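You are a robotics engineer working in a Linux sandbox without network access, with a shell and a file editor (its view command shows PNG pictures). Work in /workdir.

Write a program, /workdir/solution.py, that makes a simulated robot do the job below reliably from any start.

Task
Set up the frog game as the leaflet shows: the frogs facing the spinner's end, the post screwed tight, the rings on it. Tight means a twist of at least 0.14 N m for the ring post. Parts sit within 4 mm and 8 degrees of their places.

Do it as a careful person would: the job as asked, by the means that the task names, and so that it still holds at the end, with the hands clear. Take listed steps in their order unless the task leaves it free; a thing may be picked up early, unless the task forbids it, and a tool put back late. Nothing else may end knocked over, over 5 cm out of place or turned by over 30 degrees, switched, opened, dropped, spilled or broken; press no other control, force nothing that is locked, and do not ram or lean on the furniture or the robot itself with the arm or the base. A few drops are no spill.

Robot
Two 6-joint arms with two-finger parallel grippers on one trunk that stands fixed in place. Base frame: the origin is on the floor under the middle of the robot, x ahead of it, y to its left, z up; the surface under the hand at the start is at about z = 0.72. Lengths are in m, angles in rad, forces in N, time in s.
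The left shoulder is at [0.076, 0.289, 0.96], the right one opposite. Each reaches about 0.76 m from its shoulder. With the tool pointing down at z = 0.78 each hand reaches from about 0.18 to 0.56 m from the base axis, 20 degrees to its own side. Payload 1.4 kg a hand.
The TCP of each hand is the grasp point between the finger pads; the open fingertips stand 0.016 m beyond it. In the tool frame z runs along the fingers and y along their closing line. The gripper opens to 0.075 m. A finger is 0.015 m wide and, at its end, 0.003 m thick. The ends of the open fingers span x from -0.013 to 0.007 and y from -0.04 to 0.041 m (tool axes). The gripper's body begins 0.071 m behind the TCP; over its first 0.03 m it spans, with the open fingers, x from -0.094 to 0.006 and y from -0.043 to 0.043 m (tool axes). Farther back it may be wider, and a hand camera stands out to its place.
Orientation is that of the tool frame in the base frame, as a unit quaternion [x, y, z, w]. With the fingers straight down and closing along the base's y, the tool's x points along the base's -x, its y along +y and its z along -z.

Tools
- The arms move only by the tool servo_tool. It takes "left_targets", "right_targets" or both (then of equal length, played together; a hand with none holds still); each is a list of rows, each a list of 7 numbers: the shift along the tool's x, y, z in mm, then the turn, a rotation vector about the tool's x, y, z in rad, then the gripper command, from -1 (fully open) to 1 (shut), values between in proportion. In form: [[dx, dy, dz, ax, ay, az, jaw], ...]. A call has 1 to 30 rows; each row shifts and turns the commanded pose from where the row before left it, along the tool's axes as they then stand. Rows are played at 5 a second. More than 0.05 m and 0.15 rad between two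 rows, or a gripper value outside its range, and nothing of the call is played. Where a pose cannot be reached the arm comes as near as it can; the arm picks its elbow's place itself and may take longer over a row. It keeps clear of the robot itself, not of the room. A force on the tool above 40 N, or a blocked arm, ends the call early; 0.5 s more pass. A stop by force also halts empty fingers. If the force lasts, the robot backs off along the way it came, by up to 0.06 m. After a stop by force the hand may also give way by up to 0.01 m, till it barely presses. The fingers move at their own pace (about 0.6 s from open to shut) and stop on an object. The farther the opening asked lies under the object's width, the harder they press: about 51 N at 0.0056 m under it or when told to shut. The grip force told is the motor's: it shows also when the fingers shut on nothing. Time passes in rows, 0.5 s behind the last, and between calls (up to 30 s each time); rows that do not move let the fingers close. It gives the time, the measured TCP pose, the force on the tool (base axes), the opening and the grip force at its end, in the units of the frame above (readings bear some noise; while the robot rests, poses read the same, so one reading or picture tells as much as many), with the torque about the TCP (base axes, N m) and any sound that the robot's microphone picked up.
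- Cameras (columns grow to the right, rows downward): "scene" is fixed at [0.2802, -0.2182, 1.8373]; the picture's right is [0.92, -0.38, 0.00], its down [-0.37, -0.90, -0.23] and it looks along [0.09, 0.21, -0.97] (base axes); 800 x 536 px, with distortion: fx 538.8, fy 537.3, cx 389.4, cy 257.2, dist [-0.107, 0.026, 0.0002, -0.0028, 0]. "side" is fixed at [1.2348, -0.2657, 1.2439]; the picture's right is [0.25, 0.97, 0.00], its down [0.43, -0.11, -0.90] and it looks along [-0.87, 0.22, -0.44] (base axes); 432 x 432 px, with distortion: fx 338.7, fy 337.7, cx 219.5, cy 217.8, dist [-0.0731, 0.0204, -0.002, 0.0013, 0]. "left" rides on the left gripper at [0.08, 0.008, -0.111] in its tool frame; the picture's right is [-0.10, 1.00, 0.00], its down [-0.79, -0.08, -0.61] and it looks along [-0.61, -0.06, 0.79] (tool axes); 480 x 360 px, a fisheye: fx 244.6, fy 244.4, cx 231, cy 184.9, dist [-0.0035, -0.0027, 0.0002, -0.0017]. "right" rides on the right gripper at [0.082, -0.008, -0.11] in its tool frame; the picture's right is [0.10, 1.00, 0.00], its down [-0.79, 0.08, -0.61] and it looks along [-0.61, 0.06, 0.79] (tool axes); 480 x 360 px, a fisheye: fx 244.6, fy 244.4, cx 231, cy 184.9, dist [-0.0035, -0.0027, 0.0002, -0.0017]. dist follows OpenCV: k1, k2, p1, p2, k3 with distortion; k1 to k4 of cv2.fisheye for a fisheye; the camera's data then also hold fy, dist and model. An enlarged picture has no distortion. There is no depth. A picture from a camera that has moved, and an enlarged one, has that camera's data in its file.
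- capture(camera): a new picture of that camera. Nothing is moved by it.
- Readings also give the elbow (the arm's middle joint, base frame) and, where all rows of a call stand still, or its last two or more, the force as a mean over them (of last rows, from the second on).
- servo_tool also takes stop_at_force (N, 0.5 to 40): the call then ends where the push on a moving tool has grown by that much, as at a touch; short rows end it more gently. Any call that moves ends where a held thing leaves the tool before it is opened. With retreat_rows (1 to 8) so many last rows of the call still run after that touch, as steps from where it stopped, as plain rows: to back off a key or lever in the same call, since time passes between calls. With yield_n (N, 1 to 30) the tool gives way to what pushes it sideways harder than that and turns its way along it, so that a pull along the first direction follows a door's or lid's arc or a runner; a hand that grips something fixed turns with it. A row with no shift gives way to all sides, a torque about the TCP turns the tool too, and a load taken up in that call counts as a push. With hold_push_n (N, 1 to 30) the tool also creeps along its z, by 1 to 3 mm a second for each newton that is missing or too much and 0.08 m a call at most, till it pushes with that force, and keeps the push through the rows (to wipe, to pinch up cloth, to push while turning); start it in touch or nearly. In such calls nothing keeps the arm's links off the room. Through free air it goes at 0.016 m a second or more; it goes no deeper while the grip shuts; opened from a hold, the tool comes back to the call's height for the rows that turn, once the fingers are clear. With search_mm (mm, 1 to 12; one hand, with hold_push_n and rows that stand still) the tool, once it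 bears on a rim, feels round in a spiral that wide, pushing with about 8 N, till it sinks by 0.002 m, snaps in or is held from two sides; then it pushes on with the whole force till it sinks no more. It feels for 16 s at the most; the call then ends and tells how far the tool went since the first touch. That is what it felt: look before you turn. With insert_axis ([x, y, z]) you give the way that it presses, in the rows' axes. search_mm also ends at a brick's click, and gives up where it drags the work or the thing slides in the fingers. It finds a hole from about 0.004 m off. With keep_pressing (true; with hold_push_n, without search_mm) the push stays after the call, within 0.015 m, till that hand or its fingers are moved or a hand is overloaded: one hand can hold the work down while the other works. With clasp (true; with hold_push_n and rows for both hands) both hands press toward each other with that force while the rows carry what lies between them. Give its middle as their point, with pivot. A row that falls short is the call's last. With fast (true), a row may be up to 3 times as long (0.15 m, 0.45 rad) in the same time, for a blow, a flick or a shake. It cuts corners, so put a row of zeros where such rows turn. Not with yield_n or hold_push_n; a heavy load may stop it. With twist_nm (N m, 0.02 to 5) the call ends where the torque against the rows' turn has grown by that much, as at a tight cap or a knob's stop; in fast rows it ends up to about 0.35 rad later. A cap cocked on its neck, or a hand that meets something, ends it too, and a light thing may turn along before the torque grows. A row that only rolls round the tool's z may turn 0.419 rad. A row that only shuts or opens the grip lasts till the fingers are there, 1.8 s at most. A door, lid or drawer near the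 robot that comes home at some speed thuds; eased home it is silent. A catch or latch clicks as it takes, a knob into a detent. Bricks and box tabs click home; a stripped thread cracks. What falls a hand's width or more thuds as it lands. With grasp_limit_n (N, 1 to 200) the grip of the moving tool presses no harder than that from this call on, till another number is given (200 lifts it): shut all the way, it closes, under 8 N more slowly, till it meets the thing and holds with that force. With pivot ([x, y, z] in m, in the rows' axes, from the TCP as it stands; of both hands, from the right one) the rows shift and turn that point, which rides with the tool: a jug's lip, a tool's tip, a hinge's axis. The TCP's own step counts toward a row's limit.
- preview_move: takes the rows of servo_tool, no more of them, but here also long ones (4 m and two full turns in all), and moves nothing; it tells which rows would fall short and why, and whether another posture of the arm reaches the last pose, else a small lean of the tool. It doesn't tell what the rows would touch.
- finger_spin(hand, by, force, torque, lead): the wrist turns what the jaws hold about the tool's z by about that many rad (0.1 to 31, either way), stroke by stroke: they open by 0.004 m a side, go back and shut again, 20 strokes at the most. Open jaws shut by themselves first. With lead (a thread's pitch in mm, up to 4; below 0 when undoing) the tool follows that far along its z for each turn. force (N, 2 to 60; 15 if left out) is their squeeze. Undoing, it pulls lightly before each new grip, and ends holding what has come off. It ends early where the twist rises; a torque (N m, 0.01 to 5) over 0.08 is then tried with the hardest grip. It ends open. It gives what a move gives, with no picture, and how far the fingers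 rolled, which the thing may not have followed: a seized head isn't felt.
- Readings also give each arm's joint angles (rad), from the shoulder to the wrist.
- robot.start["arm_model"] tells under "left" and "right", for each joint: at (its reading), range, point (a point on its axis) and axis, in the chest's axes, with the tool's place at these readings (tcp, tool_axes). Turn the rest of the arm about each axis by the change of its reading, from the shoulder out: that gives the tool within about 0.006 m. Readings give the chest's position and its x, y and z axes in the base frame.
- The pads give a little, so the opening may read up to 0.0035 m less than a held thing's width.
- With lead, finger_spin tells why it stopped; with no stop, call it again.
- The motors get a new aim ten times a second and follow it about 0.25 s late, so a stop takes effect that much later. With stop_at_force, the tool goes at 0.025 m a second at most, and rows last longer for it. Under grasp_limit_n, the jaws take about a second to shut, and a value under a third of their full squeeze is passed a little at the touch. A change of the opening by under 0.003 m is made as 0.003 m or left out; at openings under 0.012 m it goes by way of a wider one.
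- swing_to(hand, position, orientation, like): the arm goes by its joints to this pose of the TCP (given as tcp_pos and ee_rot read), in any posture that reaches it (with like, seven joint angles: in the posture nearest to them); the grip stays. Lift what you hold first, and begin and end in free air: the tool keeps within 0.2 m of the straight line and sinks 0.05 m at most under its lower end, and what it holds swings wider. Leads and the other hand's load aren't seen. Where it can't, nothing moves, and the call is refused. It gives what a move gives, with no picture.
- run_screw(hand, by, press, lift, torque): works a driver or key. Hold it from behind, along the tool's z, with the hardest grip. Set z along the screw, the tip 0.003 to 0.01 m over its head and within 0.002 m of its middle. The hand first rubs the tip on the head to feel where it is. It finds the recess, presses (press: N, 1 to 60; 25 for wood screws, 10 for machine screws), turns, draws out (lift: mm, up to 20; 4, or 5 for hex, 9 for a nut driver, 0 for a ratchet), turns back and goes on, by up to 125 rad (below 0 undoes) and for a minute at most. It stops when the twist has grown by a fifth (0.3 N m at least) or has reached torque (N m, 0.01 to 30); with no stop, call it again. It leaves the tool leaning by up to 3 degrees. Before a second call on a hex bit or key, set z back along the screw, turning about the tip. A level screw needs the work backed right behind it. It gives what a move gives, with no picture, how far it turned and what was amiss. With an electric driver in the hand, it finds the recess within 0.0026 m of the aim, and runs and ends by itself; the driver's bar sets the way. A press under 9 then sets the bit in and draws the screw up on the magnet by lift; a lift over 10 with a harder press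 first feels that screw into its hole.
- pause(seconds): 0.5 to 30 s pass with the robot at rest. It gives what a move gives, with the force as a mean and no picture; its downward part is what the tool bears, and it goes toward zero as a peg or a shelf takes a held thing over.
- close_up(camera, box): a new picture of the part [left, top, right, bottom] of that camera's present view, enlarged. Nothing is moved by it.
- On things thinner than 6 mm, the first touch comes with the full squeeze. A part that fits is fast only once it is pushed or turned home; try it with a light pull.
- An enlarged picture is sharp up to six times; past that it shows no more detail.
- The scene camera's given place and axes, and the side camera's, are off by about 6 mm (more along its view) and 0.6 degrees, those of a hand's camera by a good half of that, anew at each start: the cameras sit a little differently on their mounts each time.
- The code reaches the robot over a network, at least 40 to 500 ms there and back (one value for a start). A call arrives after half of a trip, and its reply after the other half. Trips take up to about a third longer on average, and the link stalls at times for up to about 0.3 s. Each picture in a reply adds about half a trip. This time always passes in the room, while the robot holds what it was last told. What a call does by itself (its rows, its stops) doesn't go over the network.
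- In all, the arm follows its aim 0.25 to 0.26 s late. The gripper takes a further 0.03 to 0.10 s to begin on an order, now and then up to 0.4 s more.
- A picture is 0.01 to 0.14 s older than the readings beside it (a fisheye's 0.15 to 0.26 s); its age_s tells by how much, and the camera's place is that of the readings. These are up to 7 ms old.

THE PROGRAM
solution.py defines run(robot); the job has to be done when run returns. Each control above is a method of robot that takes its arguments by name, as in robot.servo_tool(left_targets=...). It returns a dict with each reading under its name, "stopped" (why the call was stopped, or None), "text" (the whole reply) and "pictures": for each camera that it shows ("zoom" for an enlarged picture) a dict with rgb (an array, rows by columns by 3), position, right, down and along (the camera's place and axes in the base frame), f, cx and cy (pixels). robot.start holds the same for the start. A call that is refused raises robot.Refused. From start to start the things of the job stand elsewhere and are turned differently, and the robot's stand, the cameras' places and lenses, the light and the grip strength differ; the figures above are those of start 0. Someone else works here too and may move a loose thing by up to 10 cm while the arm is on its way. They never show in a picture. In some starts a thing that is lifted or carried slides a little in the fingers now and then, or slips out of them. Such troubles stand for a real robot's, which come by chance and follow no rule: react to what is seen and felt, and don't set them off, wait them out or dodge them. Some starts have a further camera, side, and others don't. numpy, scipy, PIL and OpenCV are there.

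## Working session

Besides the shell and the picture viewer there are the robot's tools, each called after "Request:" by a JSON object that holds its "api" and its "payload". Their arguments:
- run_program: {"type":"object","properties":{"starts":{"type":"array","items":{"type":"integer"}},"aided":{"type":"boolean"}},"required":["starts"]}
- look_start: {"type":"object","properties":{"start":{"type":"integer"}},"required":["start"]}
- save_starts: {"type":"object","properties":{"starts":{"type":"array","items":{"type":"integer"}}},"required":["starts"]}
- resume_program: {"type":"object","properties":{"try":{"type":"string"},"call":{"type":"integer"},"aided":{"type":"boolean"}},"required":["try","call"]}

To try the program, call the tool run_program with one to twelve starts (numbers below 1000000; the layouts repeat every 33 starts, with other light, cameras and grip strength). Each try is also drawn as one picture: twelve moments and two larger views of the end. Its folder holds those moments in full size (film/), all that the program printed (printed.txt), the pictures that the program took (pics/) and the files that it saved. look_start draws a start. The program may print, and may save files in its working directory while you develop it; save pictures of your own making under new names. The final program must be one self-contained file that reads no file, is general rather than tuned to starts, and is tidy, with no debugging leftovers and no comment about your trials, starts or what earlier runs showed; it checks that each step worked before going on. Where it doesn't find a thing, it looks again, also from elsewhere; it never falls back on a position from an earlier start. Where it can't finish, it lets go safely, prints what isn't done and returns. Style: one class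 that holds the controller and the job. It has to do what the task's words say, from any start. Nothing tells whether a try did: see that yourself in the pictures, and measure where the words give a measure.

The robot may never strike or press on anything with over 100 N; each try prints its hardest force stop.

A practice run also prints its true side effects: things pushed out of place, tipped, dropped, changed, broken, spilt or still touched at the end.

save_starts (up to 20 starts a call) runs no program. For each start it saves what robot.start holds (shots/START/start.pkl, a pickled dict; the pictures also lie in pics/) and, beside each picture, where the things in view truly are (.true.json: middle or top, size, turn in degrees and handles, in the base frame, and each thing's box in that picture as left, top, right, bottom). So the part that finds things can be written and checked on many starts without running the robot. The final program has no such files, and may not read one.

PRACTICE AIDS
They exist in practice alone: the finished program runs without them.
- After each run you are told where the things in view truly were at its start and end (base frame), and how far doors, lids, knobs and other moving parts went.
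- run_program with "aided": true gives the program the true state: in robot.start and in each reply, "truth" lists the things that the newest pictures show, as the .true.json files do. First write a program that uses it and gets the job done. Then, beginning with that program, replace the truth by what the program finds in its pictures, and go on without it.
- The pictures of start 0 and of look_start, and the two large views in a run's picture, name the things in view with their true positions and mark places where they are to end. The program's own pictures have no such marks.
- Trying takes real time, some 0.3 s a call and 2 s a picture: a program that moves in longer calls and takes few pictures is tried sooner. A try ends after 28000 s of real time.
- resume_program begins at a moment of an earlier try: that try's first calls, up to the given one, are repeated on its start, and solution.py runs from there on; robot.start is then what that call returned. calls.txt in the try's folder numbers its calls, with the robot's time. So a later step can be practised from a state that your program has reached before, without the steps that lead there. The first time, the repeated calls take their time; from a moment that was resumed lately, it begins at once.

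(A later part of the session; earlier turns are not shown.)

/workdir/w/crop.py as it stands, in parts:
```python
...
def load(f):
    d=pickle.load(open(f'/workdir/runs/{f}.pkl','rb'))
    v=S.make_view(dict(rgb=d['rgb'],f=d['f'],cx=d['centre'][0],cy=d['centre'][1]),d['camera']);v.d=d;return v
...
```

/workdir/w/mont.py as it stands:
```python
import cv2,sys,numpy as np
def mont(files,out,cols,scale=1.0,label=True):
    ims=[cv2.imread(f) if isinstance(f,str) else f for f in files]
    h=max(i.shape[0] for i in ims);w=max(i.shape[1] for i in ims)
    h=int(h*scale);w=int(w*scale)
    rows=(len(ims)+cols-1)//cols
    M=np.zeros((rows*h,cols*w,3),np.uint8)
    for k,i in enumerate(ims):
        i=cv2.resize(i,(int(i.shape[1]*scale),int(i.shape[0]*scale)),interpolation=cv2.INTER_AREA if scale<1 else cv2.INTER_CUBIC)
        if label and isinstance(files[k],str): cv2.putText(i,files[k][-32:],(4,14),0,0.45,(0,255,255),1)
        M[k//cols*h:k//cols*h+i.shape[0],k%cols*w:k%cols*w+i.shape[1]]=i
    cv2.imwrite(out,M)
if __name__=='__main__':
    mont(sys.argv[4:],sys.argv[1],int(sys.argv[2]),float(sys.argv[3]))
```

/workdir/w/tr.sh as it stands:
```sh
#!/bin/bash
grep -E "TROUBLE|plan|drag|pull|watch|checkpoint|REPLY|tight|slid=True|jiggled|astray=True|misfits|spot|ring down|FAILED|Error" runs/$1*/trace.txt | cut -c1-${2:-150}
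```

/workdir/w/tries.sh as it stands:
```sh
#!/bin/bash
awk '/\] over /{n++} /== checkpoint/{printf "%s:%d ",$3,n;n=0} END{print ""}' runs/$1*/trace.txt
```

Request:
{"api": "run_program", "payload": {"starts": [37,38,34,36,40,41]}}

```text
start 37: the program ran to its end; ended at 1142 s after 593 calls; force stops 0; side effects: none; picture: runs/059_start37/film.png
truly, at the start (base frame, m): green game deck middle [0.541, 0.416, 0.76], turned -86.0 degrees; blue lane divider middle [0.63, -0.091, 0.748], turned 13.0 degrees; red side board middle [0.647, -0.165, 0.763], turned 13.0 degrees; blue lane divider middle [0.638, -0.128, 0.748], turned 13.0 degrees; red side board middle [0.655, -0.202, 0.763], turned 13.0 degrees; yellow back board middle [0.664, -0.239, 0.783], turned 13.0 degrees; game leg middle [0.378, 0.48, 0.77], turned -93.0 degrees; game leg middle [0.376, 0.428, 0.77], turned -93.0 degrees; game leg middle [0.373, 0.376, 0.77], turned -93.0 degrees; game leg middle [0.371, 0.324, 0.77], turned -93.0 degrees; large brass frog middle [0.483, -0.14, 0.749], turned 7.0 degrees; small brass frog middle [0.605, -0.339, 0.742], turned 101.0 degrees; small brass frog middle [0.517, -0.25, 0.742], turned 94.0 degrees; paddle spinner middle [0.387, -0.366, 0.73], turned 69.0 degrees; brass throwing ring middle [0.378, -0.082, 0.724], turned -94.0 degrees; brass throwing ring middle [0.425, -0.163, 0.724], turned -171.0 degrees
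truly, at the end (base frame, m): green game deck middle [0.472, 0.088, 0.823], turned -87.0 degrees; blue lane divider middle [0.473, 0.055, 0.752], turned 3.0 degrees; red side board middle [0.467, 0.191, 0.85], turned 3.0 degrees; blue lane divider middle [0.47, 0.12, 0.752], turned 3.0 degrees; red side board middle [0.478, -0.015, 0.85], turned 3.0 degrees; yellow back board middle [0.557, 0.092, 0.87], turned 93.0 degrees; game leg middle [0.561, -0.011, 0.775], turned -87.0 degrees; game leg middle [0.383, 0.186, 0.775], turned 93.0 degrees; game leg middle [0.394, -0.02, 0.775], turned -177.0 degrees; game leg middle [0.549, 0.194, 0.775], turned -87.0 degrees; large brass frog middle [0.508, 0.089, 0.842], turned -87.0 degrees; small brass frog middle [0.516, 0.03, 0.835], turned -87.0 degrees; small brass frog middle [0.51, 0.15, 0.835], turned -87.0 degrees; paddle spinner middle [0.425, 0.086, 0.832], turned 93.0 degrees; brass throwing ring middle [0.349, -0.005, 0.766], turned 113.0 degrees; brass throwing ring middle [0.349, -0.004, 0.775], turned 52.0 degrees
DONE

start 38: the program ran to its end; ended at 1356 s after 628 calls; force stops 0; side effects: none; picture: runs/059_start38/film.png
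truly, at the start (base frame, m): green game deck middle [0.56, 0.436, 0.76], turned -93.0 degrees; blue lane divider middle [0.571, -0.006, 0.748], turned 5.0 degrees; red side board middle [0.578, -0.081, 0.763], turned 5.0 degrees; blue lane divider middle [0.575, -0.043, 0.748], turned 5.0 degrees; red side board middle [0.581, -0.119, 0.763], turned 5.0 degrees; yellow back board middle [0.585, -0.157, 0.783], turned 5.0 degrees; game leg middle [0.373, 0.498, 0.77], turned -83.0 degrees; game leg middle [0.379, 0.446, 0.77], turned -83.0 degrees; game leg middle [0.386, 0.395, 0.77], turned -83.0 degrees; game leg middle [0.392, 0.343, 0.77], turned -83.0 degrees; large brass frog middle [0.434, -0.2, 0.749], turned 140.0 degrees; small brass frog middle [0.347, -0.316, 0.742], turned 122.0 degrees; small brass frog middle [0.411, -0.305, 0.742], turned -144.0 degrees; paddle spinner middle [0.519, -0.272, 0.73], turned 117.0 degrees; brass throwing ring middle [0.345, -0.019, 0.724], turned -176.0 degrees; brass throwing ring middle [0.4, -0.107, 0.724], turned -82.0 degrees
truly, at the end (base frame, m): green game deck middle [0.485, 0.158, 0.823], turned -98.0 degrees; blue lane divider middle [0.49, 0.19, 0.752], turned -8.0 degrees; red side board middle [0.5, 0.26, 0.85], turned -8.0 degrees; blue lane divider middle [0.482, 0.126, 0.752], turned -8.0 degrees; red side board middle [0.47, 0.056, 0.85], turned -8.0 degrees; yellow back board middle [0.569, 0.145, 0.87], turned 82.0 degrees; game leg middle [0.418, 0.271, 0.775], turned 82.0 degrees; game leg middle [0.554, 0.045, 0.775], turned -98.0 degrees; game leg middle [0.39, 0.067, 0.775], turned -98.0 degrees; game leg middle [0.583, 0.249, 0.775], turned -98.0 degrees; large brass frog middle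 [0.521, 0.153, 0.842], turned -97.0 degrees; small brass frog middle [0.533, 0.212, 0.835], turned -98.0 degrees; small brass frog middle [0.516, 0.092, 0.835], turned -99.0 degrees; paddle spinner middle [0.438, 0.162, 0.832], turned -98.0 degrees; brass throwing ring middle [0.348, 0.092, 0.775], turned 33.0 degrees; brass throwing ring middle [0.348, 0.092, 0.766], turned 140.0 degrees
DONE

start 34: the program ran to its end; ended at 1440 s after 777 calls; force stops 0; side effects: none; picture: runs/059_start34/film.png
truly, at the start (base frame, m): green game deck middle [0.506, 0.348, 0.76], turned -82.0 degrees; blue lane divider middle [0.601, -0.109, 0.748], turned -5.0 degrees; red side board middle [0.595, -0.185, 0.763], turned -5.0 degrees; blue lane divider middle [0.598, -0.147, 0.748], turned -5.0 degrees; red side board middle [0.591, -0.223, 0.763], turned -5.0 degrees; yellow back board middle [0.588, -0.261, 0.783], turned -5.0 degrees; game leg middle [0.283, 0.402, 0.77], turned -92.0 degrees; game leg middle [0.282, 0.35, 0.77], turned -92.0 degrees; game leg middle [0.28, 0.298, 0.77], turned -92.0 degrees; game leg middle [0.279, 0.246, 0.77], turned -92.0 degrees; large brass frog middle [0.308, -0.32, 0.749], turned -48.0 degrees; small brass frog middle [0.353, -0.15, 0.742], turned 170.0 degrees; small brass frog middle [0.291, -0.396, 0.742], turned 120.0 degrees; paddle spinner middle [0.404, -0.356, 0.73], turned -172.0 degrees; brass throwing ring middle [0.449, -0.219, 0.724], turned -43.0 degrees; brass throwing ring middle [0.498, -0.402, 0.724], turned -103.0 degrees
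truly, at the end (base frame, m): green game deck middle [0.454, 0.049, 0.823], turned -90.0 degrees; blue lane divider middle [0.454, 0.018, 0.752], turned 0.0 degrees; red side board middle [0.453, -0.054, 0.85], turned 0.0 degrees; blue lane divider middle [0.454, 0.081, 0.752], turned 0.0 degrees; red side board middle [0.453, 0.152, 0.85], turned 0.0 degrees; yellow back board middle [0.539, 0.049, 0.87], turned 90.0 degrees; game leg middle [0.538, 0.152, 0.775], turned -90.0 degrees; game leg middle [0.371, -0.053, 0.775], turned 90.0 degrees; game leg middle [0.372, 0.153, 0.775], turned 180.0 degrees; game leg middle [0.537, -0.054, 0.775], turned 180.0 degrees; large brass frog middle [0.49, 0.049, 0.842], turned -90.0 degrees; small brass frog middle [0.493, 0.109, 0.835], turned -90.0 degrees; small brass frog middle [0.493, -0.012, 0.835], turned -91.0 degrees; paddle spinner middle [0.406, 0.051, 0.832], turned -90.0 degrees; brass throwing ring middle [0.327, -0.035, 0.757], turned -49.0 degrees; brass throwing ring middle [0.327, -0.034, 0.766], turned -97.0 degrees
DONE

start 36: the program ran to its end; ended at 1306 s after 617 calls; force stops 0; side effects: none; picture: runs/059_start36/film.png
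truly, at the start (base frame, m): green game deck middle [0.452, 0.384, 0.76], turned -99.0 degrees; blue lane divider middle [0.487, -0.079, 0.748], turned 4.0 degrees; red side board middle [0.492, -0.155, 0.763], turned 4.0 degrees; blue lane divider middle [0.489, -0.117, 0.748], turned 4.0 degrees; red side board middle [0.495, -0.193, 0.763], turned 4.0 degrees; yellow back board middle [0.498, -0.231, 0.783], turned 4.0 degrees; game leg middle [0.266, 0.443, 0.77], turned -98.0 degrees; game leg middle [0.259, 0.392, 0.77], turned -98.0 degrees; game leg middle [0.251, 0.34, 0.77], turned -98.0 degrees; game leg middle [0.244, 0.289, 0.77], turned -98.0 degrees; large brass frog middle [0.477, -0.378, 0.749], turned -111.0 degrees; small brass frog middle [0.216, -0.114, 0.742], turned 173.0 degrees; small brass frog middle [0.306, -0.123, 0.742], turned 2.0 degrees; paddle spinner middle [0.373, -0.371, 0.73], turned -75.0 degrees; brass throwing ring middle [0.207, 0.018, 0.724], turned -178.0 degrees; brass throwing ring middle [0.43, -0.288, 0.724], turned 41.0 degrees
truly, at the end (base frame, m): green game deck middle [0.404, 0.1, 0.823], turned -90.0 degrees; blue lane divider middle [0.404, 0.068, 0.752], turned 0.0 degrees; red side board middle [0.404, 0.202, 0.85], turned 0.0 degrees; blue lane divider middle [0.404, 0.132, 0.752], turned 0.0 degrees; red side board middle [0.404, -0.004, 0.85], turned 0.0 degrees; yellow back board middle [0.489, 0.1, 0.87], turned 90.0 degrees; game leg middle [0.487, -0.003, 0.775], turned 180.0 degrees; game leg middle [0.321, -0.003, 0.775], turned -90.0 degrees; game leg middle [0.321, 0.203, 0.775], turned 180.0 degrees; game leg middle [0.487, 0.203, 0.775], turned 0.0 degrees; large brass frog middle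 [0.441, 0.1, 0.842], turned -90.0 degrees; small brass frog middle [0.445, 0.159, 0.835], turned -90.0 degrees; small brass frog middle [0.444, 0.039, 0.835], turned -91.0 degrees; paddle spinner middle [0.355, 0.098, 0.832], turned -90.0 degrees; brass throwing ring middle [0.276, 0.015, 0.775], turned 59.0 degrees; brass throwing ring middle [0.276, 0.014, 0.766], turned 119.0 degrees
DONE

start 40: the program ran to its end; ended at 1303 s after 677 calls; force stops 1, the hardest at 40 N; side effects: none; picture: runs/059_start40/film.png
truly, at the start (base frame, m): green game deck middle [0.532, 0.475, 0.76], turned -95.0 degrees; blue lane divider middle [0.606, -0.028, 0.748], turned 3.0 degrees; red side board middle [0.609, -0.104, 0.763], turned 3.0 degrees; blue lane divider middle [0.608, -0.066, 0.748], turned 3.0 degrees; red side board middle [0.611, -0.142, 0.763], turned 3.0 degrees; yellow back board middle [0.613, -0.18, 0.783], turned 3.0 degrees; game leg middle [0.372, 0.518, 0.77], turned -89.0 degrees; game leg middle [0.372, 0.466, 0.77], turned -89.0 degrees; game leg middle [0.373, 0.414, 0.77], turned -89.0 degrees; game leg middle [0.373, 0.362, 0.77], turned -89.0 degrees; large brass frog middle [0.382, -0.033, 0.749], turned -131.0 degrees; small brass frog middle [0.459, -0.25, 0.742], turned 21.0 degrees; small brass frog middle [0.394, -0.17, 0.742], turned -29.0 degrees; paddle spinner middle [0.575, -0.262, 0.73], turned 8.0 degrees; brass throwing ring middle [0.399, -0.107, 0.724], turned -111.0 degrees; brass throwing ring middle [0.394, -0.254, 0.724], turned -123.0 degrees
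truly, at the end (base frame, m): green game deck middle [0.482, 0.151, 0.823], turned -97.0 degrees; blue lane divider middle [0.487, 0.182, 0.752], turned -7.0 degrees; red side board middle [0.494, 0.253, 0.85], turned -7.0 degrees; blue lane divider middle [0.479, 0.119, 0.752], turned -7.0 degrees; red side board middle [0.47, 0.049, 0.85], turned -7.0 degrees; yellow back board middle [0.567, 0.14, 0.87], turned 83.0 degrees; game leg middle [0.553, 0.038, 0.775], turned -97.0 degrees; game leg middle [0.578, 0.242, 0.775], turned -97.0 degrees; game leg middle [0.414, 0.263, 0.775], turned -97.0 degrees; game leg middle [0.388, 0.058, 0.775], turned -97.0 degrees; large brass frog middle [0.519, 0.147, 0.842], turned -97.0 degrees; small brass frog middle [0.515, 0.086, 0.835], turned -97.0 degrees; small brass frog middle [0.529, 0.206, 0.835], turned -98.0 degrees; paddle spinner middle [0.435, 0.155, 0.832], turned 83.0 degrees; brass throwing ring middle [0.346, 0.081, 0.766], turned -78.0 degrees; brass throwing ring middle [0.346, 0.083, 0.757], turned -68.0 degrees
FAILED the left arm was stopped: out of reach

start 41: the program ran to its end; ended at 1485 s after 625 calls; force stops 0; side effects: none; picture: runs/059_start41/film.png
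truly, at the start (base frame, m): green game deck middle [0.495, 0.414, 0.76], turned -101.0 degrees; blue lane divider middle [0.484, -0.061, 0.748], turned 4.0 degrees; red side board middle [0.49, -0.137, 0.763], turned 4.0 degrees; blue lane divider middle [0.487, -0.099, 0.748], turned 4.0 degrees; red side board middle [0.492, -0.175, 0.763], turned 4.0 degrees; yellow back board middle [0.495, -0.213, 0.783], turned 4.0 degrees; game leg middle [0.329, 0.481, 0.77], turned -87.0 degrees; game leg middle [0.332, 0.429, 0.77], turned -87.0 degrees; game leg middle [0.334, 0.377, 0.77], turned -87.0 degrees; game leg middle [0.337, 0.325, 0.77], turned -87.0 degrees; large brass frog middle [0.358, -0.268, 0.749], turned -66.0 degrees; small brass frog middle [0.437, -0.305, 0.742], turned 81.0 degrees; small brass frog middle [0.361, -0.165, 0.742], turned -161.0 degrees; paddle spinner middle [0.284, -0.32, 0.73], turned -77.0 degrees; brass throwing ring middle [0.27, 0.207, 0.724], turned 18.0 degrees; brass throwing ring middle [0.334, -0.072, 0.724], turned -114.0 degrees
truly, at the end (base frame, m): green game deck middle [0.454, 0.1, 0.823], turned -90.0 degrees; blue lane divider middle [0.454, 0.132, 0.752], turned 0.0 degrees; red side board middle [0.454, 0.203, 0.85], turned 0.0 degrees; blue lane divider middle [0.454, 0.068, 0.752], turned 0.0 degrees; red side board middle [0.453, -0.003, 0.85], turned 0.0 degrees; yellow back board middle [0.539, 0.1, 0.87], turned 90.0 degrees; game leg middle [0.537, -0.003, 0.775], turned 180.0 degrees; game leg middle [0.538, 0.203, 0.775], turned -90.0 degrees; game leg middle [0.372, 0.203, 0.775], turned 90.0 degrees; game leg middle [0.371, -0.003, 0.775], turned -90.0 degrees; large brass frog middle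 [0.489, 0.099, 0.842], turned -90.0 degrees; small brass frog middle [0.494, 0.039, 0.835], turned -90.0 degrees; small brass frog middle [0.494, 0.16, 0.835], turned -89.0 degrees; paddle spinner middle [0.406, 0.099, 0.832], turned -90.0 degrees; brass throwing ring middle [0.327, 0.014, 0.766], turned -45.0 degrees; brass throwing ring middle [0.327, 0.014, 0.757], turned 84.0 degrees
FAILED the left arm was stopped: out of reach
```

```bash
cd /workdir; for s in 40 41; do echo == $s; w/tr.sh 059_start$s 170 | tail -40; tail -32 runs/059_start$s/trace.txt | cut -c1-170; done
```

```text
== 40
[356 672s] plan small frog hand=left cost=2.06 rest=False tilt=18.0 rough=False
== checkpoint 10 call 381 cpu 86
[381 716s] plan small frog hand=right cost=5.39 rest=True tilt=2.0 rough=False
[394 748s] plan small frog hand=left cost=2.13 rest=False tilt=26.0 rough=False
== checkpoint 11 call 415 cpu 92
[415 788s] plan spinner hand=right cost=5.74 rest=False tilt=10.0 rough=False
[427 815s] TROUBLE the deck is not seen where it was 
== checkpoint 12 call 444 cpu 99
[444 856s] plan back board hand=right cost=3.82 rest=False tilt=58.0 rough=False
== checkpoint 13 call 469 cpu 103
[469 900s] plan side board hand=left cost=3.81 rest=False tilt=58.0 rough=False
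== checkpoint 14 call 494 cpu 113
[494 960s] plan side board hand=right cost=2.26 rest=False tilt=34.0 rough=False
== checkpoint 15 call 520 cpu 117
[520 1008s] plan ring hand=right cost=0.92 rest=False tilt=8.0 rough=False
[535 1040s] TROUBLE the left arm was stopped: out of reach 
[541 1051s] watch sup=0.00 n=0 sh=0.00 off=[ -0.59  -2.2    0.04 -15.45   4.14  -0.04]
[547 1062s] ring down=-32.0 left=0.0
== checkpoint 16 call 551 cpu 123
[551 1066s] plan ring hand=right cost=0.95 rest=False tilt=8.0 rough=False
[565 1094s] TROUBLE the left arm was stopped: out of reach 
[571 1106s] watch sup=0.00 n=0 sh=0.00 off=[ -0.65  -2.41   0.89 -15.45   4.14  -0.02]
[576 1116s] ring down=-24.0 left=0.0
== checkpoint 17 call 580 cpu 128
[580 1121s] plan ring hand=right cost=1.0 rest=False tilt=8.0 rough=False
[594 1147s] TROUBLE the left arm was stopped: out of reach 
[600 1158s] watch sup=0.00 n=0 sh=0.00 off=[ -0.67  -2.51   0.29 -15.45   4.14  -0.03]
[605 1167s] ring down=-14.0 left=0.0
== checkpoint 18 call 609 cpu 133
[609 1171s] plan ring hand=right cost=1.11 rest=False tilt=16.0 rough=False
[623 1196s] TROUBLE the left arm was stopped: out of reach 
[629 1208s] TROUBLE the left arm was stopped: out of reach 
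[642 1229s] plan ring hand=right cost=1.12 rest=False tilt=16.0 rough=False
[657 1262s] TROUBLE the left arm was stopped: out of reach 
[663 1274s] TROUBLE the left arm was stopped: out of reach 
    g.complete(STEPS[k]);checkpoint(g,k+1)
    watched = doubt and not again and kind.name != 'deck' and self.watch(arm, step, goal)
  File "solution.py", line 1818, in watch
    raise RuntimeError(f"the {arm.hand} arm was stopped: {reply['stopped'] or 'out of reach'}")
RuntimeError: the left arm was stopped: out of reach
       ~~~~~~^^^^^^^^^^^^
  File "solution.py", line 2275, in advance
    return self.put(arm, step)
           ~~~~~~~~^^^^^^^^^^^
  File "solution.py", line 2250, in put
    if not (self.insert if name in ENTRIES else self.lower)(arm, step):
           ~~~~~~~~~~~~~~~~~~~~~~~~~~~~~~~~~~~~~~~~~~~~~~~~^^^^^^^^^^^
  File "solution.py", line 2028, in lower
    goal = self.aim_at(arm, step, lambda place: shift(z=mouth + 0.004) @ place)
  File "solution.py", line 1936, in aim_at
    watched = doubt and not again and kind.name != 'deck' and self.watch(arm, step, goal)
                                                              ~~~~~~~~~~^^^^^^^^^^^^^^^^^
  File "solution.py", line 1818, in watch
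    other = self.go_and_see(apply(T, kind.skin), 0.28, [other for other in self.arms if other is not arm],
                            face=tool[:3, 1], beside=arm)
  File "solution.py", line 1533, in go_and_see
    self.travel(arm, tool)
    ~~~~~~~~~~~^^^^^^^^^^^
  File "solution.py", line 1257, in travel
    self.follow(arm, path, np.interp(room_along(path), (0.005, 0.03), (0.4, 1.0)), opening)
    ~~~~~~~~~~~^^^^^^^^^^^^^^^^^^^^^^^^^^^^^^^^^^^^^^^^^^^^^^^^^^^^^^^^^^^^^^^^^^^^^^^^^^^^
  File "solution.py", line 1140, in follow
    self.play(arm, np.array([np.interp(ends, way, column) for column in path.T]).T, openings=opening)
    ~~~~~~~~~^^^^^^^^^^^^^^^^^^^^^^^^^^^^^^^^^^^^^^^^^^^^^^^^^^^^^^^^^^^^^^^^^^^^^^^^^^^^^^^^^^^^^^^^
  File "solution.py", line 1097, in play
    self.send(arm, self.rows(arm, aims, loads, openings))
    ~~~~~~~~~^^^^^^^^^^^^^^^^^^^^^^^^^^^^^^^^^^^^^^^^^^^^
  File "solution.py", line 1106, in send
    raise RuntimeError(f"the {arm.hand} arm was stopped: {reply['stopped'] or 'out of reach'}")
RuntimeError: the left arm was stopped: out of reach

[677 1303s] end 
== 41
== checkpoint 8 call 305 cpu 83
[305 728s] plan large frog hand=right cost=3.31 rest=False tilt=42.0 rough=False
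== checkpoint 9 call 328 cpu 88
[328 779s] plan small frog hand=left cost=2.45 rest=False tilt=34.0 rough=False
== checkpoint 10 call 349 cpu 94
[349 832s] plan small frog hand=right cost=5.52 rest=True tilt=2.0 rough=False
[363 871s] plan small frog hand=left cost=2.31 rest=False tilt=26.0 rough=False
== checkpoint 11 call 383 cpu 103
[383 918s] plan spinner hand=right cost=2.91 rest=False tilt=30.0 rough=False
[398 956s] watch sup=0.00 n=0 sh=0.00 off=[-0.   -0.3   0.09 16.   -0.01  0.  ]
== checkpoint 12 call 408 cpu 109
[408 977s] plan back board hand=right cost=3.83 rest=False tilt=66.0 rough=False
== checkpoint 13 call 434 cpu 113
[434 1034s] plan side board hand=left cost=3.18 rest=False tilt=50.0 rough=False
== checkpoint 14 call 461 cpu 121
[461 1101s] plan side board hand=right cost=1.66 rest=False tilt=18.0 rough=False
== checkpoint 15 call 486 cpu 125
[486 1155s] plan ring hand=right cost=1.36 rest=False tilt=8.0 rough=False
[500 1187s] watch sup=0.00 n=0 sh=0.00 off=[ -1.16  -2.01   0.23 -13.86   8.    -0.02]
[505 1199s] ring down=-28.0 left=4.0
== checkpoint 16 call 509 cpu 130
[509 1205s] plan ring hand=right cost=1.38 rest=False tilt=8.0 rough=False
[521 1240s] watch sup=0.00 n=0 sh=0.00 off=[ -1.15  -2.     0.33 -13.86   8.    -0.02]
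[525 1250s] ring down=-22.0 left=2.0
== checkpoint 17 call 529 cpu 135
[529 1256s] plan ring hand=left cost=1.61 rest=False tilt=8.0 rough=False
[545 1297s] watch sup=0.00 n=0 sh=0.00 off=[  1.29  -2.24   0.21 -13.86  -8.     0.03]
[551 1310s] ring down=-14.0 left=0.0
== checkpoint 18 call 555 cpu 140
[555 1316s] plan ring hand=right cost=2.07 rest=False tilt=8.0 rough=False
[572 1362s] TROUBLE the left arm was stopped: out of reach 
[578 1376s] TROUBLE the left arm was stopped: out of reach 
[592 1408s] plan ring hand=right cost=1.83 rest=False tilt=8.0 rough=False
[606 1440s] TROUBLE the left arm was stopped: out of reach 
[612 1454s] TROUBLE the left arm was stopped: out of reach 
    g.complete(STEPS[k]);checkpoint(g,k+1)
    watched = doubt and not again and kind.name != 'deck' and self.watch(arm, step, goal)
  File "solution.py", line 1818, in watch
    raise RuntimeError(f"the {arm.hand} arm was stopped: {reply['stopped'] or 'out of reach'}")
RuntimeError: the left arm was stopped: out of reach
       ~~~~~~^^^^^^^^^^^^
  File "solution.py", line 2275, in advance
    return self.put(arm, step)
           ~~~~~~~~^^^^^^^^^^^
  File "solution.py", line 2250, in put
    if not (self.insert if name in ENTRIES else self.lower)(arm, step):
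           ~~~~~~~~~~~~~~~~~~~~~~~~~~~~~~~~~~~~~~~~~~~~~~~~^^^^^^^^^^^
  File "solution.py", line 2028, in lower
    goal = self.aim_at(arm, step, lambda place: shift(z=mouth + 0.004) @ place)
  File "solution.py", line 1936, in aim_at
    watched = doubt and not again and kind.name != 'deck' and self.watch(arm, step, goal)
                                                              ~~~~~~~~~~^^^^^^^^^^^^^^^^^
  File "solution.py", line 1818, in watch
    other = self.go_and_see(apply(T, kind.skin), 0.28, [other for other in self.arms if other is not arm],
                            face=tool[:3, 1], beside=arm)
  File "solution.py", line 1533, in go_and_see
    self.travel(arm, tool)
    ~~~~~~~~~~~^^^^^^^^^^^
  File "solution.py", line 1257, in travel
    self.follow(arm, path, np.interp(room_along(path), (0.005, 0.03), (0.4, 1.0)), opening)
    ~~~~~~~~~~~^^^^^^^^^^^^^^^^^^^^^^^^^^^^^^^^^^^^^^^^^^^^^^^^^^^^^^^^^^^^^^^^^^^^^^^^^^^^
  File "solution.py", line 1140, in follow
    self.play(arm, np.array([np.interp(ends, way, column) for column in path.T]).T, openings=opening)
    ~~~~~~~~~^^^^^^^^^^^^^^^^^^^^^^^^^^^^^^^^^^^^^^^^^^^^^^^^^^^^^^^^^^^^^^^^^^^^^^^^^^^^^^^^^^^^^^^^
  File "solution.py", line 1097, in play
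    self.send(arm, self.rows(arm, aims, loads, openings))
    ~~~~~~~~~^^^^^^^^^^^^^^^^^^^^^^^^^^^^^^^^^^^^^^^^^^^^
  File "solution.py", line 1106, in send
    raise RuntimeError(f"the {arm.hand} arm was stopped: {reply['stopped'] or 'out of reach'}")
RuntimeError: the left arm was stopped: out of reach

[625 1484s] end 
```

```bash
cd /workdir && for s in 37 38 34 36 40 41; do echo == $s; w/tries.sh 059_start$s; grep -E "watch|TROUBLE|slid=True|REPLY|tight way" runs/059_start$s/trace.txt | cut -c1-150; done
```

```text
== 37
-1:0 0:0 1:1 2:1 3:1 4:1 5:1 6:1 7:1 8:1 9:1 10:1 11:1 12:1 13:1 14:1 15:1 16:1 17:1 18:1 19:1 
[222 412s] watch sup=0.45 n=92 sh=0.42 off=[ 1.07  1.01  1.13  4.29 -4.49  0.17]
[405 792s] watch sup=0.00 n=0 sh=0.00 off=[ 0.   -0.23  0.24 16.   -0.02 -0.07]
[503 969s] watch sup=0.00 n=0 sh=0.00 off=[ -1.19  -2.05   0.45 -13.86   8.    -0.07]
[528 1019s] watch sup=0.00 n=0 sh=0.00 off=[ -1.24  -2.14  -0.12 -13.86   8.    -0.03]
[555 1070s] watch sup=0.00 n=0 sh=0.00 off=[ -1.19  -2.06   0.47 -13.86   8.    -0.02]
[579 1117s] watch sup=0.00 n=0 sh=0.00 off=[ -1.17  -2.03   0.19 -13.86   8.    -0.02]
== 38
-1:0 0:0 1:1 2:1 3:1 4:1 5:1 6:1 7:1 8:1 9:1 10:1 11:1 12:1 13:1 14:1 15:1 16:1 17:1 18:1 19:1 
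[237 487s] watch sup=0.91 n=129 sh=0.59 off=[ 0.06 -0.17  0.72  1.39 -0.43 -0.02]
[539 1163s] watch sup=0.00 n=0 sh=0.00 off=[ -0.59  -2.19   0.4  -15.45   4.14  -0.02]
[563 1217s] watch sup=0.00 n=0 sh=0.00 off=[ -0.59  -2.2    0.4  -15.45   4.14  -0.01]
[591 1275s] watch sup=0.00 n=0 sh=0.00 off=[ -0.67  -2.51   0.12 -15.45   4.14  -0.02]
[616 1329s] watch sup=0.00 n=0 sh=0.00 off=[ -0.63  -2.34   0.23 -15.45   4.14  -0.03]
== 34
-1:0 0:0 1:1 2:1 3:1 4:2 5:1 6:1 7:2 8:1 9:1 10:1 11:1 12:1 13:1 14:1 15:1 16:1 17:1 18:1 19:1 
[211 385s] watch sup=0.81 n=94 sh=0.43 off=[ 3.35  0.79 -4.34 -0.39 -0.06 -0.18]
[223 408s] TROUBLE the post has slipped 
[228 415s] TROUBLE the post is not seen where it was 
[267 507s] TROUBLE the post is not seen where it was 
[310 599s] watch sup=0.93 n=161 sh=0.74 off=[ 2.77  0.99 -3.3   0.65 -1.5   0.04]
[490] REPLY stopped in row 6 (left hand): the held thing left the tool; the commanded pose is now the measured one []
[491 916s] TROUBLE the left arm was stopped: stopped in row 6 (left hand): the held thing left the tool; the commanded pose is now the measured one 
[541 1014s] TROUBLE the small frog has slipped 
[599 1114s] watch sup=0.84 n=122 sh=0.53 off=[ 0.02 -1.61  0.55  0.02  0.02 -0.54]
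[602 1120s] held spinner sup=0.94 n=164 sh=0.91 off=[-0.08  1.41 -0.35  0.48 -0.24  0.11] slid=True
[695 1289s] watch sup=0.00 n=0 sh=0.00 off=[ -1.29  -2.24   0.26 -13.86   8.    -0.02]
[718 1331s] watch sup=0.92 n=105 sh=0.70 off=[ 0.14 -0.59  0.41 -0.37  0.1   0.01]
[743 1373s] watch sup=0.90 n=115 sh=0.77 off=[ 0.01  0.49 -0.39  0.26  0.14 -0.02]
[766 1418s] watch sup=0.91 n=46 sh=0.31 off=[ 0.42 -1.46  0.87 -0.73 -0.16 -0.03]
== 36
-1:0 0:0 1:1 2:1 3:1 4:1 5:1 6:1 7:1 8:1 9:1 10:1 11:1 12:1 13:1 14:1 15:2 16:1 17:1 18:1 19:1 
[212 458s] watch sup=0.86 n=164 sh=0.75 off=[-2.79  0.36 -1.93  0.34  2.06 -0.05]
[333 717s] TROUBLE the left arm was stopped: out of reach 
[390 831s] watch sup=0.87 n=130 sh=0.64 off=[-0.19 -1.27  0.73 -1.09  0.03 -0.22]
[500 1051s] watch sup=0.96 n=50 sh=0.34 off=[ 0.21 -0.72  0.88 -0.65  0.08 -0.02]
[523 1109s] watch sup=0.00 n=0 sh=0.00 off=[ -0.55  -2.07   0.23 -15.45   4.14   0.01]
[544] REPLY stopped in row 7 (right hand): the held thing left the tool; the commanded pose is now the measured one []
[545 1147s] TROUBLE the right arm was stopped: stopped in row 7 (right hand): the held thing left the tool; the commanded pose is now the measured one
[558 1172s] watch sup=0.00 n=0 sh=0.00 off=[ -0.57  -2.12   0.03 -15.45   4.14   0.01]
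[603 1274s] watch sup=0.98 n=42 sh=0.28 off=[ 0.19 -0.75  0.48 -1.6   0.06 -0.08]
== 40
-1:0 0:0 1:1 2:1 3:1 4:1 5:1 6:1 7:1 8:1 9:1 10:1 11:1 12:1 13:1 14:1 15:1 16:1 17:1 18:1 
[205] REPLY stopped in row 1 (right hand): the force on the tool passed its limit at 40 N (the readings are from after the stop); the commanded pose i
[206 370s] TROUBLE the right arm was stopped: stopped in row 1 (right hand): the force on the tool passed its limit at 40 N (the readings are from aft
[227] REPLY stopped in row 5 (right hand): the held thing left the tool; the commanded pose is now the measured one []
[228 409s] TROUBLE the right arm was stopped: stopped in row 5 (right hand): the held thing left the tool; the commanded pose is now the measured one 
[242 433s] watch sup=0.87 n=126 sh=0.58 off=[ 0.17 -0.87  0.85  1.62 -0.66  0.16]
[427 815s] TROUBLE the deck is not seen where it was 
[535 1040s] TROUBLE the left arm was stopped: out of reach 
[541 1051s] watch sup=0.00 n=0 sh=0.00 off=[ -0.59  -2.2    0.04 -15.45   4.14  -0.04]
[565 1094s] TROUBLE the left arm was stopped: out of reach 
[571 1106s] watch sup=0.00 n=0 sh=0.00 off=[ -0.65  -2.41   0.89 -15.45   4.14  -0.02]
[594 1147s] TROUBLE the left arm was stopped: out of reach 
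[600 1158s] watch sup=0.00 n=0 sh=0.00 off=[ -0.67  -2.51   0.29 -15.45   4.14  -0.03]
[623 1196s] TROUBLE the left arm was stopped: out of reach 
[629 1208s] TROUBLE the left arm was stopped: out of reach 
[657 1262s] TROUBLE the left arm was stopped: out of reach 
[663 1274s] TROUBLE the left arm was stopped: out of reach 
    watched = doubt and not again and kind.name != 'deck' and self.watch(arm, step, goal)
  File "solution.py", line 1818, in watch
== 41
-1:0 0:0 1:1 2:1 3:1 4:1 5:1 6:1 7:1 8:1 9:1 10:1 11:1 12:1 13:1 14:1 15:1 16:1 17:1 18:1 
[201 492s] held post sup=0.78 n=81 sh=0.45 off=[-4.81  0.13 13.15 -0.36  1.54 -0.23] slid=True
[216 527s] watch sup=0.89 n=153 sh=0.71 off=[-1.2   0.24  0.48  0.17  1.2  -0.08]
[398 956s] watch sup=0.00 n=0 sh=0.00 off=[-0.   -0.3   0.09 16.   -0.01  0.  ]
[500 1187s] watch sup=0.00 n=0 sh=0.00 off=[ -1.16  -2.01   0.23 -13.86   8.    -0.02]
[521 1240s] watch sup=0.00 n=0 sh=0.00 off=[ -1.15  -2.     0.33 -13.86   8.    -0.02]
[545 1297s] watch sup=0.00 n=0 sh=0.00 off=[  1.29  -2.24   0.21 -13.86  -8.     0.03]
[572 1362s] TROUBLE the left arm was stopped: out of reach 
[578 1376s] TROUBLE the left arm was stopped: out of reach 
[606 1440s] TROUBLE the left arm was stopped: out of reach 
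[612 1454s] TROUBLE the left arm was stopped: out of reach 
    watched = doubt and not again and kind.name != 'deck' and self.watch(arm, step, goal)
  File "solution.py", line 1818, in watch
```

```bash
cd /workdir && python3 w/mont.py w/m.png 4 0.6 runs/059_start37/v0405.jpg runs/059_start37/v0503.jpg runs/059_start38/v0539.jpg runs/059_start40/v0541.jpg runs/059_start41/v0398.jpg runs/059_start41/v0545.jpg runs/059_start34/v0718.jpg runs/059_start37/v0222.jpg; python3 - <<'E'
import pickle
for s,ns in((40,(534,564,622,628)),(41,(571,577)),(36,(332,))):
    L=pickle.load(open(f'runs/059_start{s}/log.pkl','rb'))
    for r in L:
        if r['n'] in [n+d for n in ns for d in(-1,0)] and 'reach' in r['reply']['text']:
            print(s,r['n'],r['call'],[l[:400] for l in r['reply']['text'].split('\n') if 'reach' in l])
E
```

```text
40 534 servo_tool ['left hand out of reach, approached as far as the arm can: row 15 (row 15: the arm would meet the other arm; short by 0.005 m and 0.017 rad)']
40 564 servo_tool ['left hand out of reach, approached as far as the arm can: row 15 (row 15: the arm would meet the other arm; short by 0.005 m and 0.017 rad)']
40 622 servo_tool ['left hand out of reach, approached as far as the arm can: row 11 (row 11: the arm would meet the other arm; short by 0.004 m and 0.017 rad)']
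40 628 servo_tool ['left hand out of reach, approached as far as the arm can: row 10 (row 10: the arm would meet the other arm; short by 0.004 m and 0.017 rad)']
41 571 servo_tool ['left hand out of reach, approached as far as the arm can: row 12 (row 12: the arm would meet the other arm; short by 0.007 m and 0.017 rad)']
41 577 servo_tool ['left hand out of reach, approached as far as the arm can: row 12 (row 12: the arm would meet the other arm; short by 0.006 m and 0.017 rad)']
36 332 servo_tool ["left hand out of reach, approached as far as the arm can: row 26 (row 26: the arm would meet the robot's body; short by 0.009 m and 0.0 rad)"]
```

View /workdir/w/m.png

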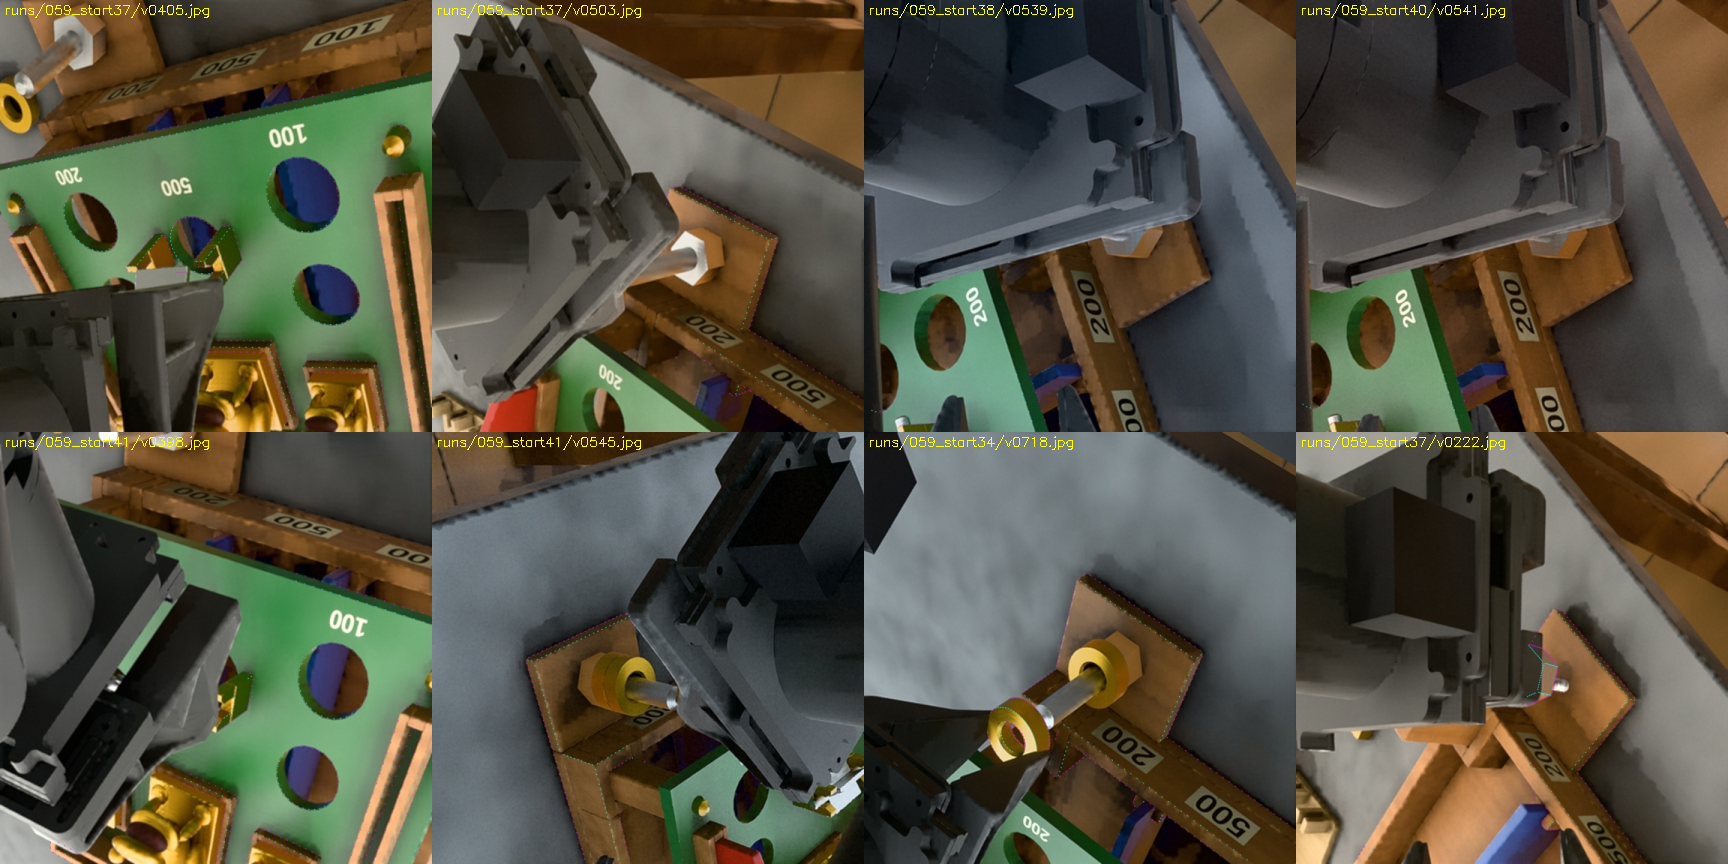

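```bash
cd /workdir && awk -F'[][ ]' '$2>=196 && $2<=262' runs/059_start40/trace.txt | cut -c1-200; echo; awk -F'[][ ]' '$2>=415 && $2<=444' runs/059_start40/trace.txt | cut -c1-170; echo;  awk -F'[][ ]' '$2>=318 && $2<=342' runs/059_start36/trace.txt | cut -c1-170
```

```text
[196 354s] plan post hand=right cost=6.15 rest=True tilt=47.5 rough=False
[198 361s] locate post sup=0.86 n=200 sh=1.00 off=[ 1.3   1.33 -2.28  0.75 -0.27  0.12]
[204 368s] at grip index=894 closing=-90.0 miss=[-0.59  0.84 -0.89 -0.05 -0.29  0.51]
[205] REPLY stopped in row 1 (right hand): the force on the tool passed its limit at 40 N (the readings are from after the stop); the commanded pose is now the measured one []
[206 370s] TROUBLE the right arm was stopped: stopped in row 1 (right hand): the force on the tool passed its limit at 40 N (the readings are from after the stop); the commanded pose is now the measur
[207 372s] plan post hand=right cost=8.16 rest=True tilt=47.5 rough=False
[209 378s] locate post sup=0.87 n=199 sh=1.00 off=[ 0.79  3.01 -0.58 -1.53 -0.32 -0.08]
[211 381s] at grip index=894 closing=-90.0 miss=[-0.91 -0.52 -0.43 -0.11  0.   -0.11]
[212 382s] shut width=10.2 force=51.9 miss=[-1.4  -1.54  0.28 -0.06  0.   -0.3 ]
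[215 391s] held post sup=0.85 n=60 sh=0.38 off=[ 0.68 -0.09 -0.91  0.12 -0.6  -0.23] slid=False
[219 397s] plan post hand=right cost=1.51 rest=False tilt=0.0 rough=False
[221 401s] locate post sup=0.83 n=221 sh=1.00 off=[-1.94  1.89 -2.31  0.15  0.32 -0.29]
[225 406s] at grip index=491 closing=-135.0 miss=[-0.53 -0.69  0.27  0.41 -0.29 -0.07]
[226 407s] shut width=10.2 force=52.1 miss=[-0.69 -0.08  0.18  0.33 -0.44 -0.07]
[227] REPLY stopped in row 5 (right hand): the held thing left the tool; the commanded pose is now the measured one []
[228 409s] TROUBLE the right arm was stopped: stopped in row 5 (right hand): the held thing left the tool; the commanded pose is now the measured one 
[231 414s] locate post sup=0.90 n=110 sh=1.00 off=[ 0.73 -0.47  0.8  -0.4  -0.85 -0.07]
[231 414s] plan post hand=right cost=1.51 rest=False tilt=0.0 rough=False
[233 416s] locate post sup=0.83 n=222 sh=1.00 off=[-0.88  1.04 -2.08  0.18  0.34  0.16]
[236 420s] at grip index=491 closing=-135.0 miss=[ 0.43  0.69 -0.15 -0.21  0.14  0.15]
[237 421s] shut width=10.5 force=52.8 miss=[-0.06 -0.63 -0.88 -0.32  0.01  0.12]
[240 428s] held post sup=0.69 n=179 sh=0.81 off=[-0.1  -0.13 -0.44 -0.16  0.09  0.07] slid=False
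[240 428s] locate tray sup=0.83 n=198 sh=0.22 off=[ 0.14 -0.43 -0.5  -0.09  0.19 -0.09]
[242 433s] locate tray sup=0.92 n=216 sh=0.23 off=[ 1.57  3.54  0.65  0.06 -0.2   0.14]
[242 433s] watch sup=0.87 n=126 sh=0.58 off=[ 0.17 -0.87  0.85  1.62 -0.66  0.16]
[245 439s] held post sup=0.73 n=179 sh=0.81 off=[-0.28  0.52 -2.38 -0.69  0.33  0.18] slid=False
[245 439s] locate tray sup=0.83 n=206 sh=0.23 off=[-0.07 -0.8  -0.54 -0.11  0.17  0.05]
[246 440s] over     off=[-0.27  0.08 15.51 -0.14 -0.04  0.05]
[247 442s] landed   off=[-0.06 -1.09  0.63 -0.14  0.08  0.11]
[248 444s] home     off=[-0.22 -1.85 -0.26 -0.16  0.02  0.22]
[249 448s] stroke total=2.1 M=0.04 first=-0.2 last=2.1
[253 459s] stroke total=4.4 M=0.09 first=-0.2 last=2.1
[257 470s] stroke total=6.7 M=0.05 first=-0.2 last=2.1
[261 482s] stroke total=9.0 M=0.06 first=-0.2 last=2.1

[415 788s] locate deck sup=0.94 n=348 sh=0.26 off=[-0.47  0.15  0.56  0.22 -0.02  0.06]
[415 788s] inspect sup=0.90 n=212 sh=0.89 off=[ 0.01  0.52 -0.42 -0.03  0.05  0.23]
[415 788s]   other sup=0.90 n=210 sh=0.88 off=[ 0.03  0.73 -0.58  0.04  0.06  0.23] z=[0.58 0.15 0.44] astray=False
[415 788s] plan spinner hand=right cost=5.74 rest=False tilt=10.0 rough=False
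[418 798s] locate spinner sup=0.80 n=196 sh=1.00 off=[-3.62 -2.34 -1.91  0.16  0.42  0.86]
[423 805s] at grip index=35 closing=0.0 miss=[-0.25 -0.67 -0.35  0.37  0.1   0.2 ]
[424 806s] shut width=52.7 force=52.3 miss=[-0.39  0.56 -0.88  0.37  0.1   0.2 ]
[427 815s] held spinner sup=0.79 n=179 sh=0.92 off=[ 0.04 -1.35  0.11 -0.01  0.02  0.02] slid=False
[427 815s] locate deck sup=0.60 n=239 sh=0.76 off=[ 3.59  2.19  0.79 -0.49 -0.31 -0.93]
[427 815s] TROUBLE the deck is not seen where it was 
[431 828s] locate deck sup=0.84 n=1106 sh=0.81 off=[ 0.69 -1.78  0.45  0.04 -0.03 -0.08]
[434 840s] held spinner sup=0.87 n=179 sh=0.92 off=[ 0.01 -0.6   0.47  0.25 -0.   -0.03] slid=False
[434 840s] locate deck sup=0.84 n=180 sh=0.78 off=[ 2.41  2.9   1.18 -0.47 -0.18 -0.95]
[438 846s] over     off=[ 0.45  0.48 22.22  0.01 -0.14  0.13]
[439 848s] landed   off=[ 0.95  0.01  5.92 -0.4   0.09 -0.09]
[440 849s] home     off=[ 0.32 -0.35  0.02 -0.29  0.15  0.12]
[444 856s] locate deck sup=0.91 n=298 sh=0.21 off=[-0.54 -2.08 -1.82 -0.59 -0.32  0.68]
[444 856s] inspect sup=0.98 n=167 sh=0.83 off=[ 1.5   0.5   0.4  75.27  0.15  0.03]
[444 856s]   other sup=0.97 n=167 sh=0.83 off=[ 1.46  0.04  0.88 75.51  0.3   0.1 ] z=[0.35 1.56 0.44] astray=False
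[444 856s] plan back board hand=right cost=3.82 rest=False tilt=58.0 rough=False

[319 683s] held large frog sup=0.68 n=316 sh=0.96 off=[ 0.27 -0.74 -0.01 -0.11 -0.38 -0.12] slid=False
[319 683s] locate deck sup=0.80 n=861 sh=0.67 off=[-1.34 -0.93  1.33 -0.06 -0.12  0.15]
[321 687s] over     low=[-4.02 -4.01  8.27] high=[-3.92 -4.05 11.26] rot=[ 2.8   3.9  -0.15] sides=[ 1 -1]
[322 689s] landed   low=[-5.26 -4.3   2.64] high=[-5.15 -4.28  5.82] rot=[ 3.22  4.15 -0.09] sides=[ 1 -1]
[323 692s] corner   low=[ 2.19  4.04 -0.7 ] high=[2.27 4.26 1.94] rot=[2.47 3.45 0.22] sides=[ 1 -1]
[324 693s] level    low=[ 3.19  3.93 -1.4 ] high=[ 3.2   4.   -1.65] rot=[ 2.68 -0.32  0.1 ] sides=[ 1 -1]
[325 695s] edge     low=[ 0.63  3.52 -0.83] high=[ 0.64  3.57 -1.35] rot=[ 2.14 -0.68  0.08] sides=[ 1 -1]
[326 697s] upright  low=[1.92 1.64 0.78] high=[1.92 1.61 0.41] rot=[-0.39 -0.48 -0.05] sides=[ 1 -1]
[327 699s] home     low=[ 0.96  0.07 -0.11] high=[ 0.96 -0.08 -0.36] rot=[-0.13 -0.33 -0.2 ] sides=[ 1 -1]
[330 702s] locate deck sup=0.95 n=388 sh=0.30 off=[ 0.66 -2.42 -0.39 -0.07 -0.23  0.21]
[330 702s] inspect sup=0.87 n=318 sh=0.89 off=[-0.52  0.82 -0.24  0.4  -0.06 -0.03]
[330 702s]   other sup=0.87 n=316 sh=0.89 off=[-0.52  0.91 -0.09  0.74 -0.05 -0.01] z=[0.83 0.54 0.44] astray=False
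[330 702s] plan small frog hand=left cost=2.95 rest=False tilt=42.0 rough=False
[333 717s] TROUBLE the left arm was stopped: out of reach 
[334 719s] plan small frog hand=left cost=4.65 rest=False tilt=42.0 rough=False
[336 722s] locate small frog sup=0.86 n=240 sh=1.00 off=[-0.66  5.62  1.39  0.49  0.04  0.13]
[341 730s] at grip index=23 closing=180.0 miss=[ 0.21 -0.27 -0.36 -0.08 -0.13 -0.03]
[342 731s] shut width=29.0 force=52.7 miss=[ 0.17 -0.48 -0.44  0.03  0.03  0.01]
```

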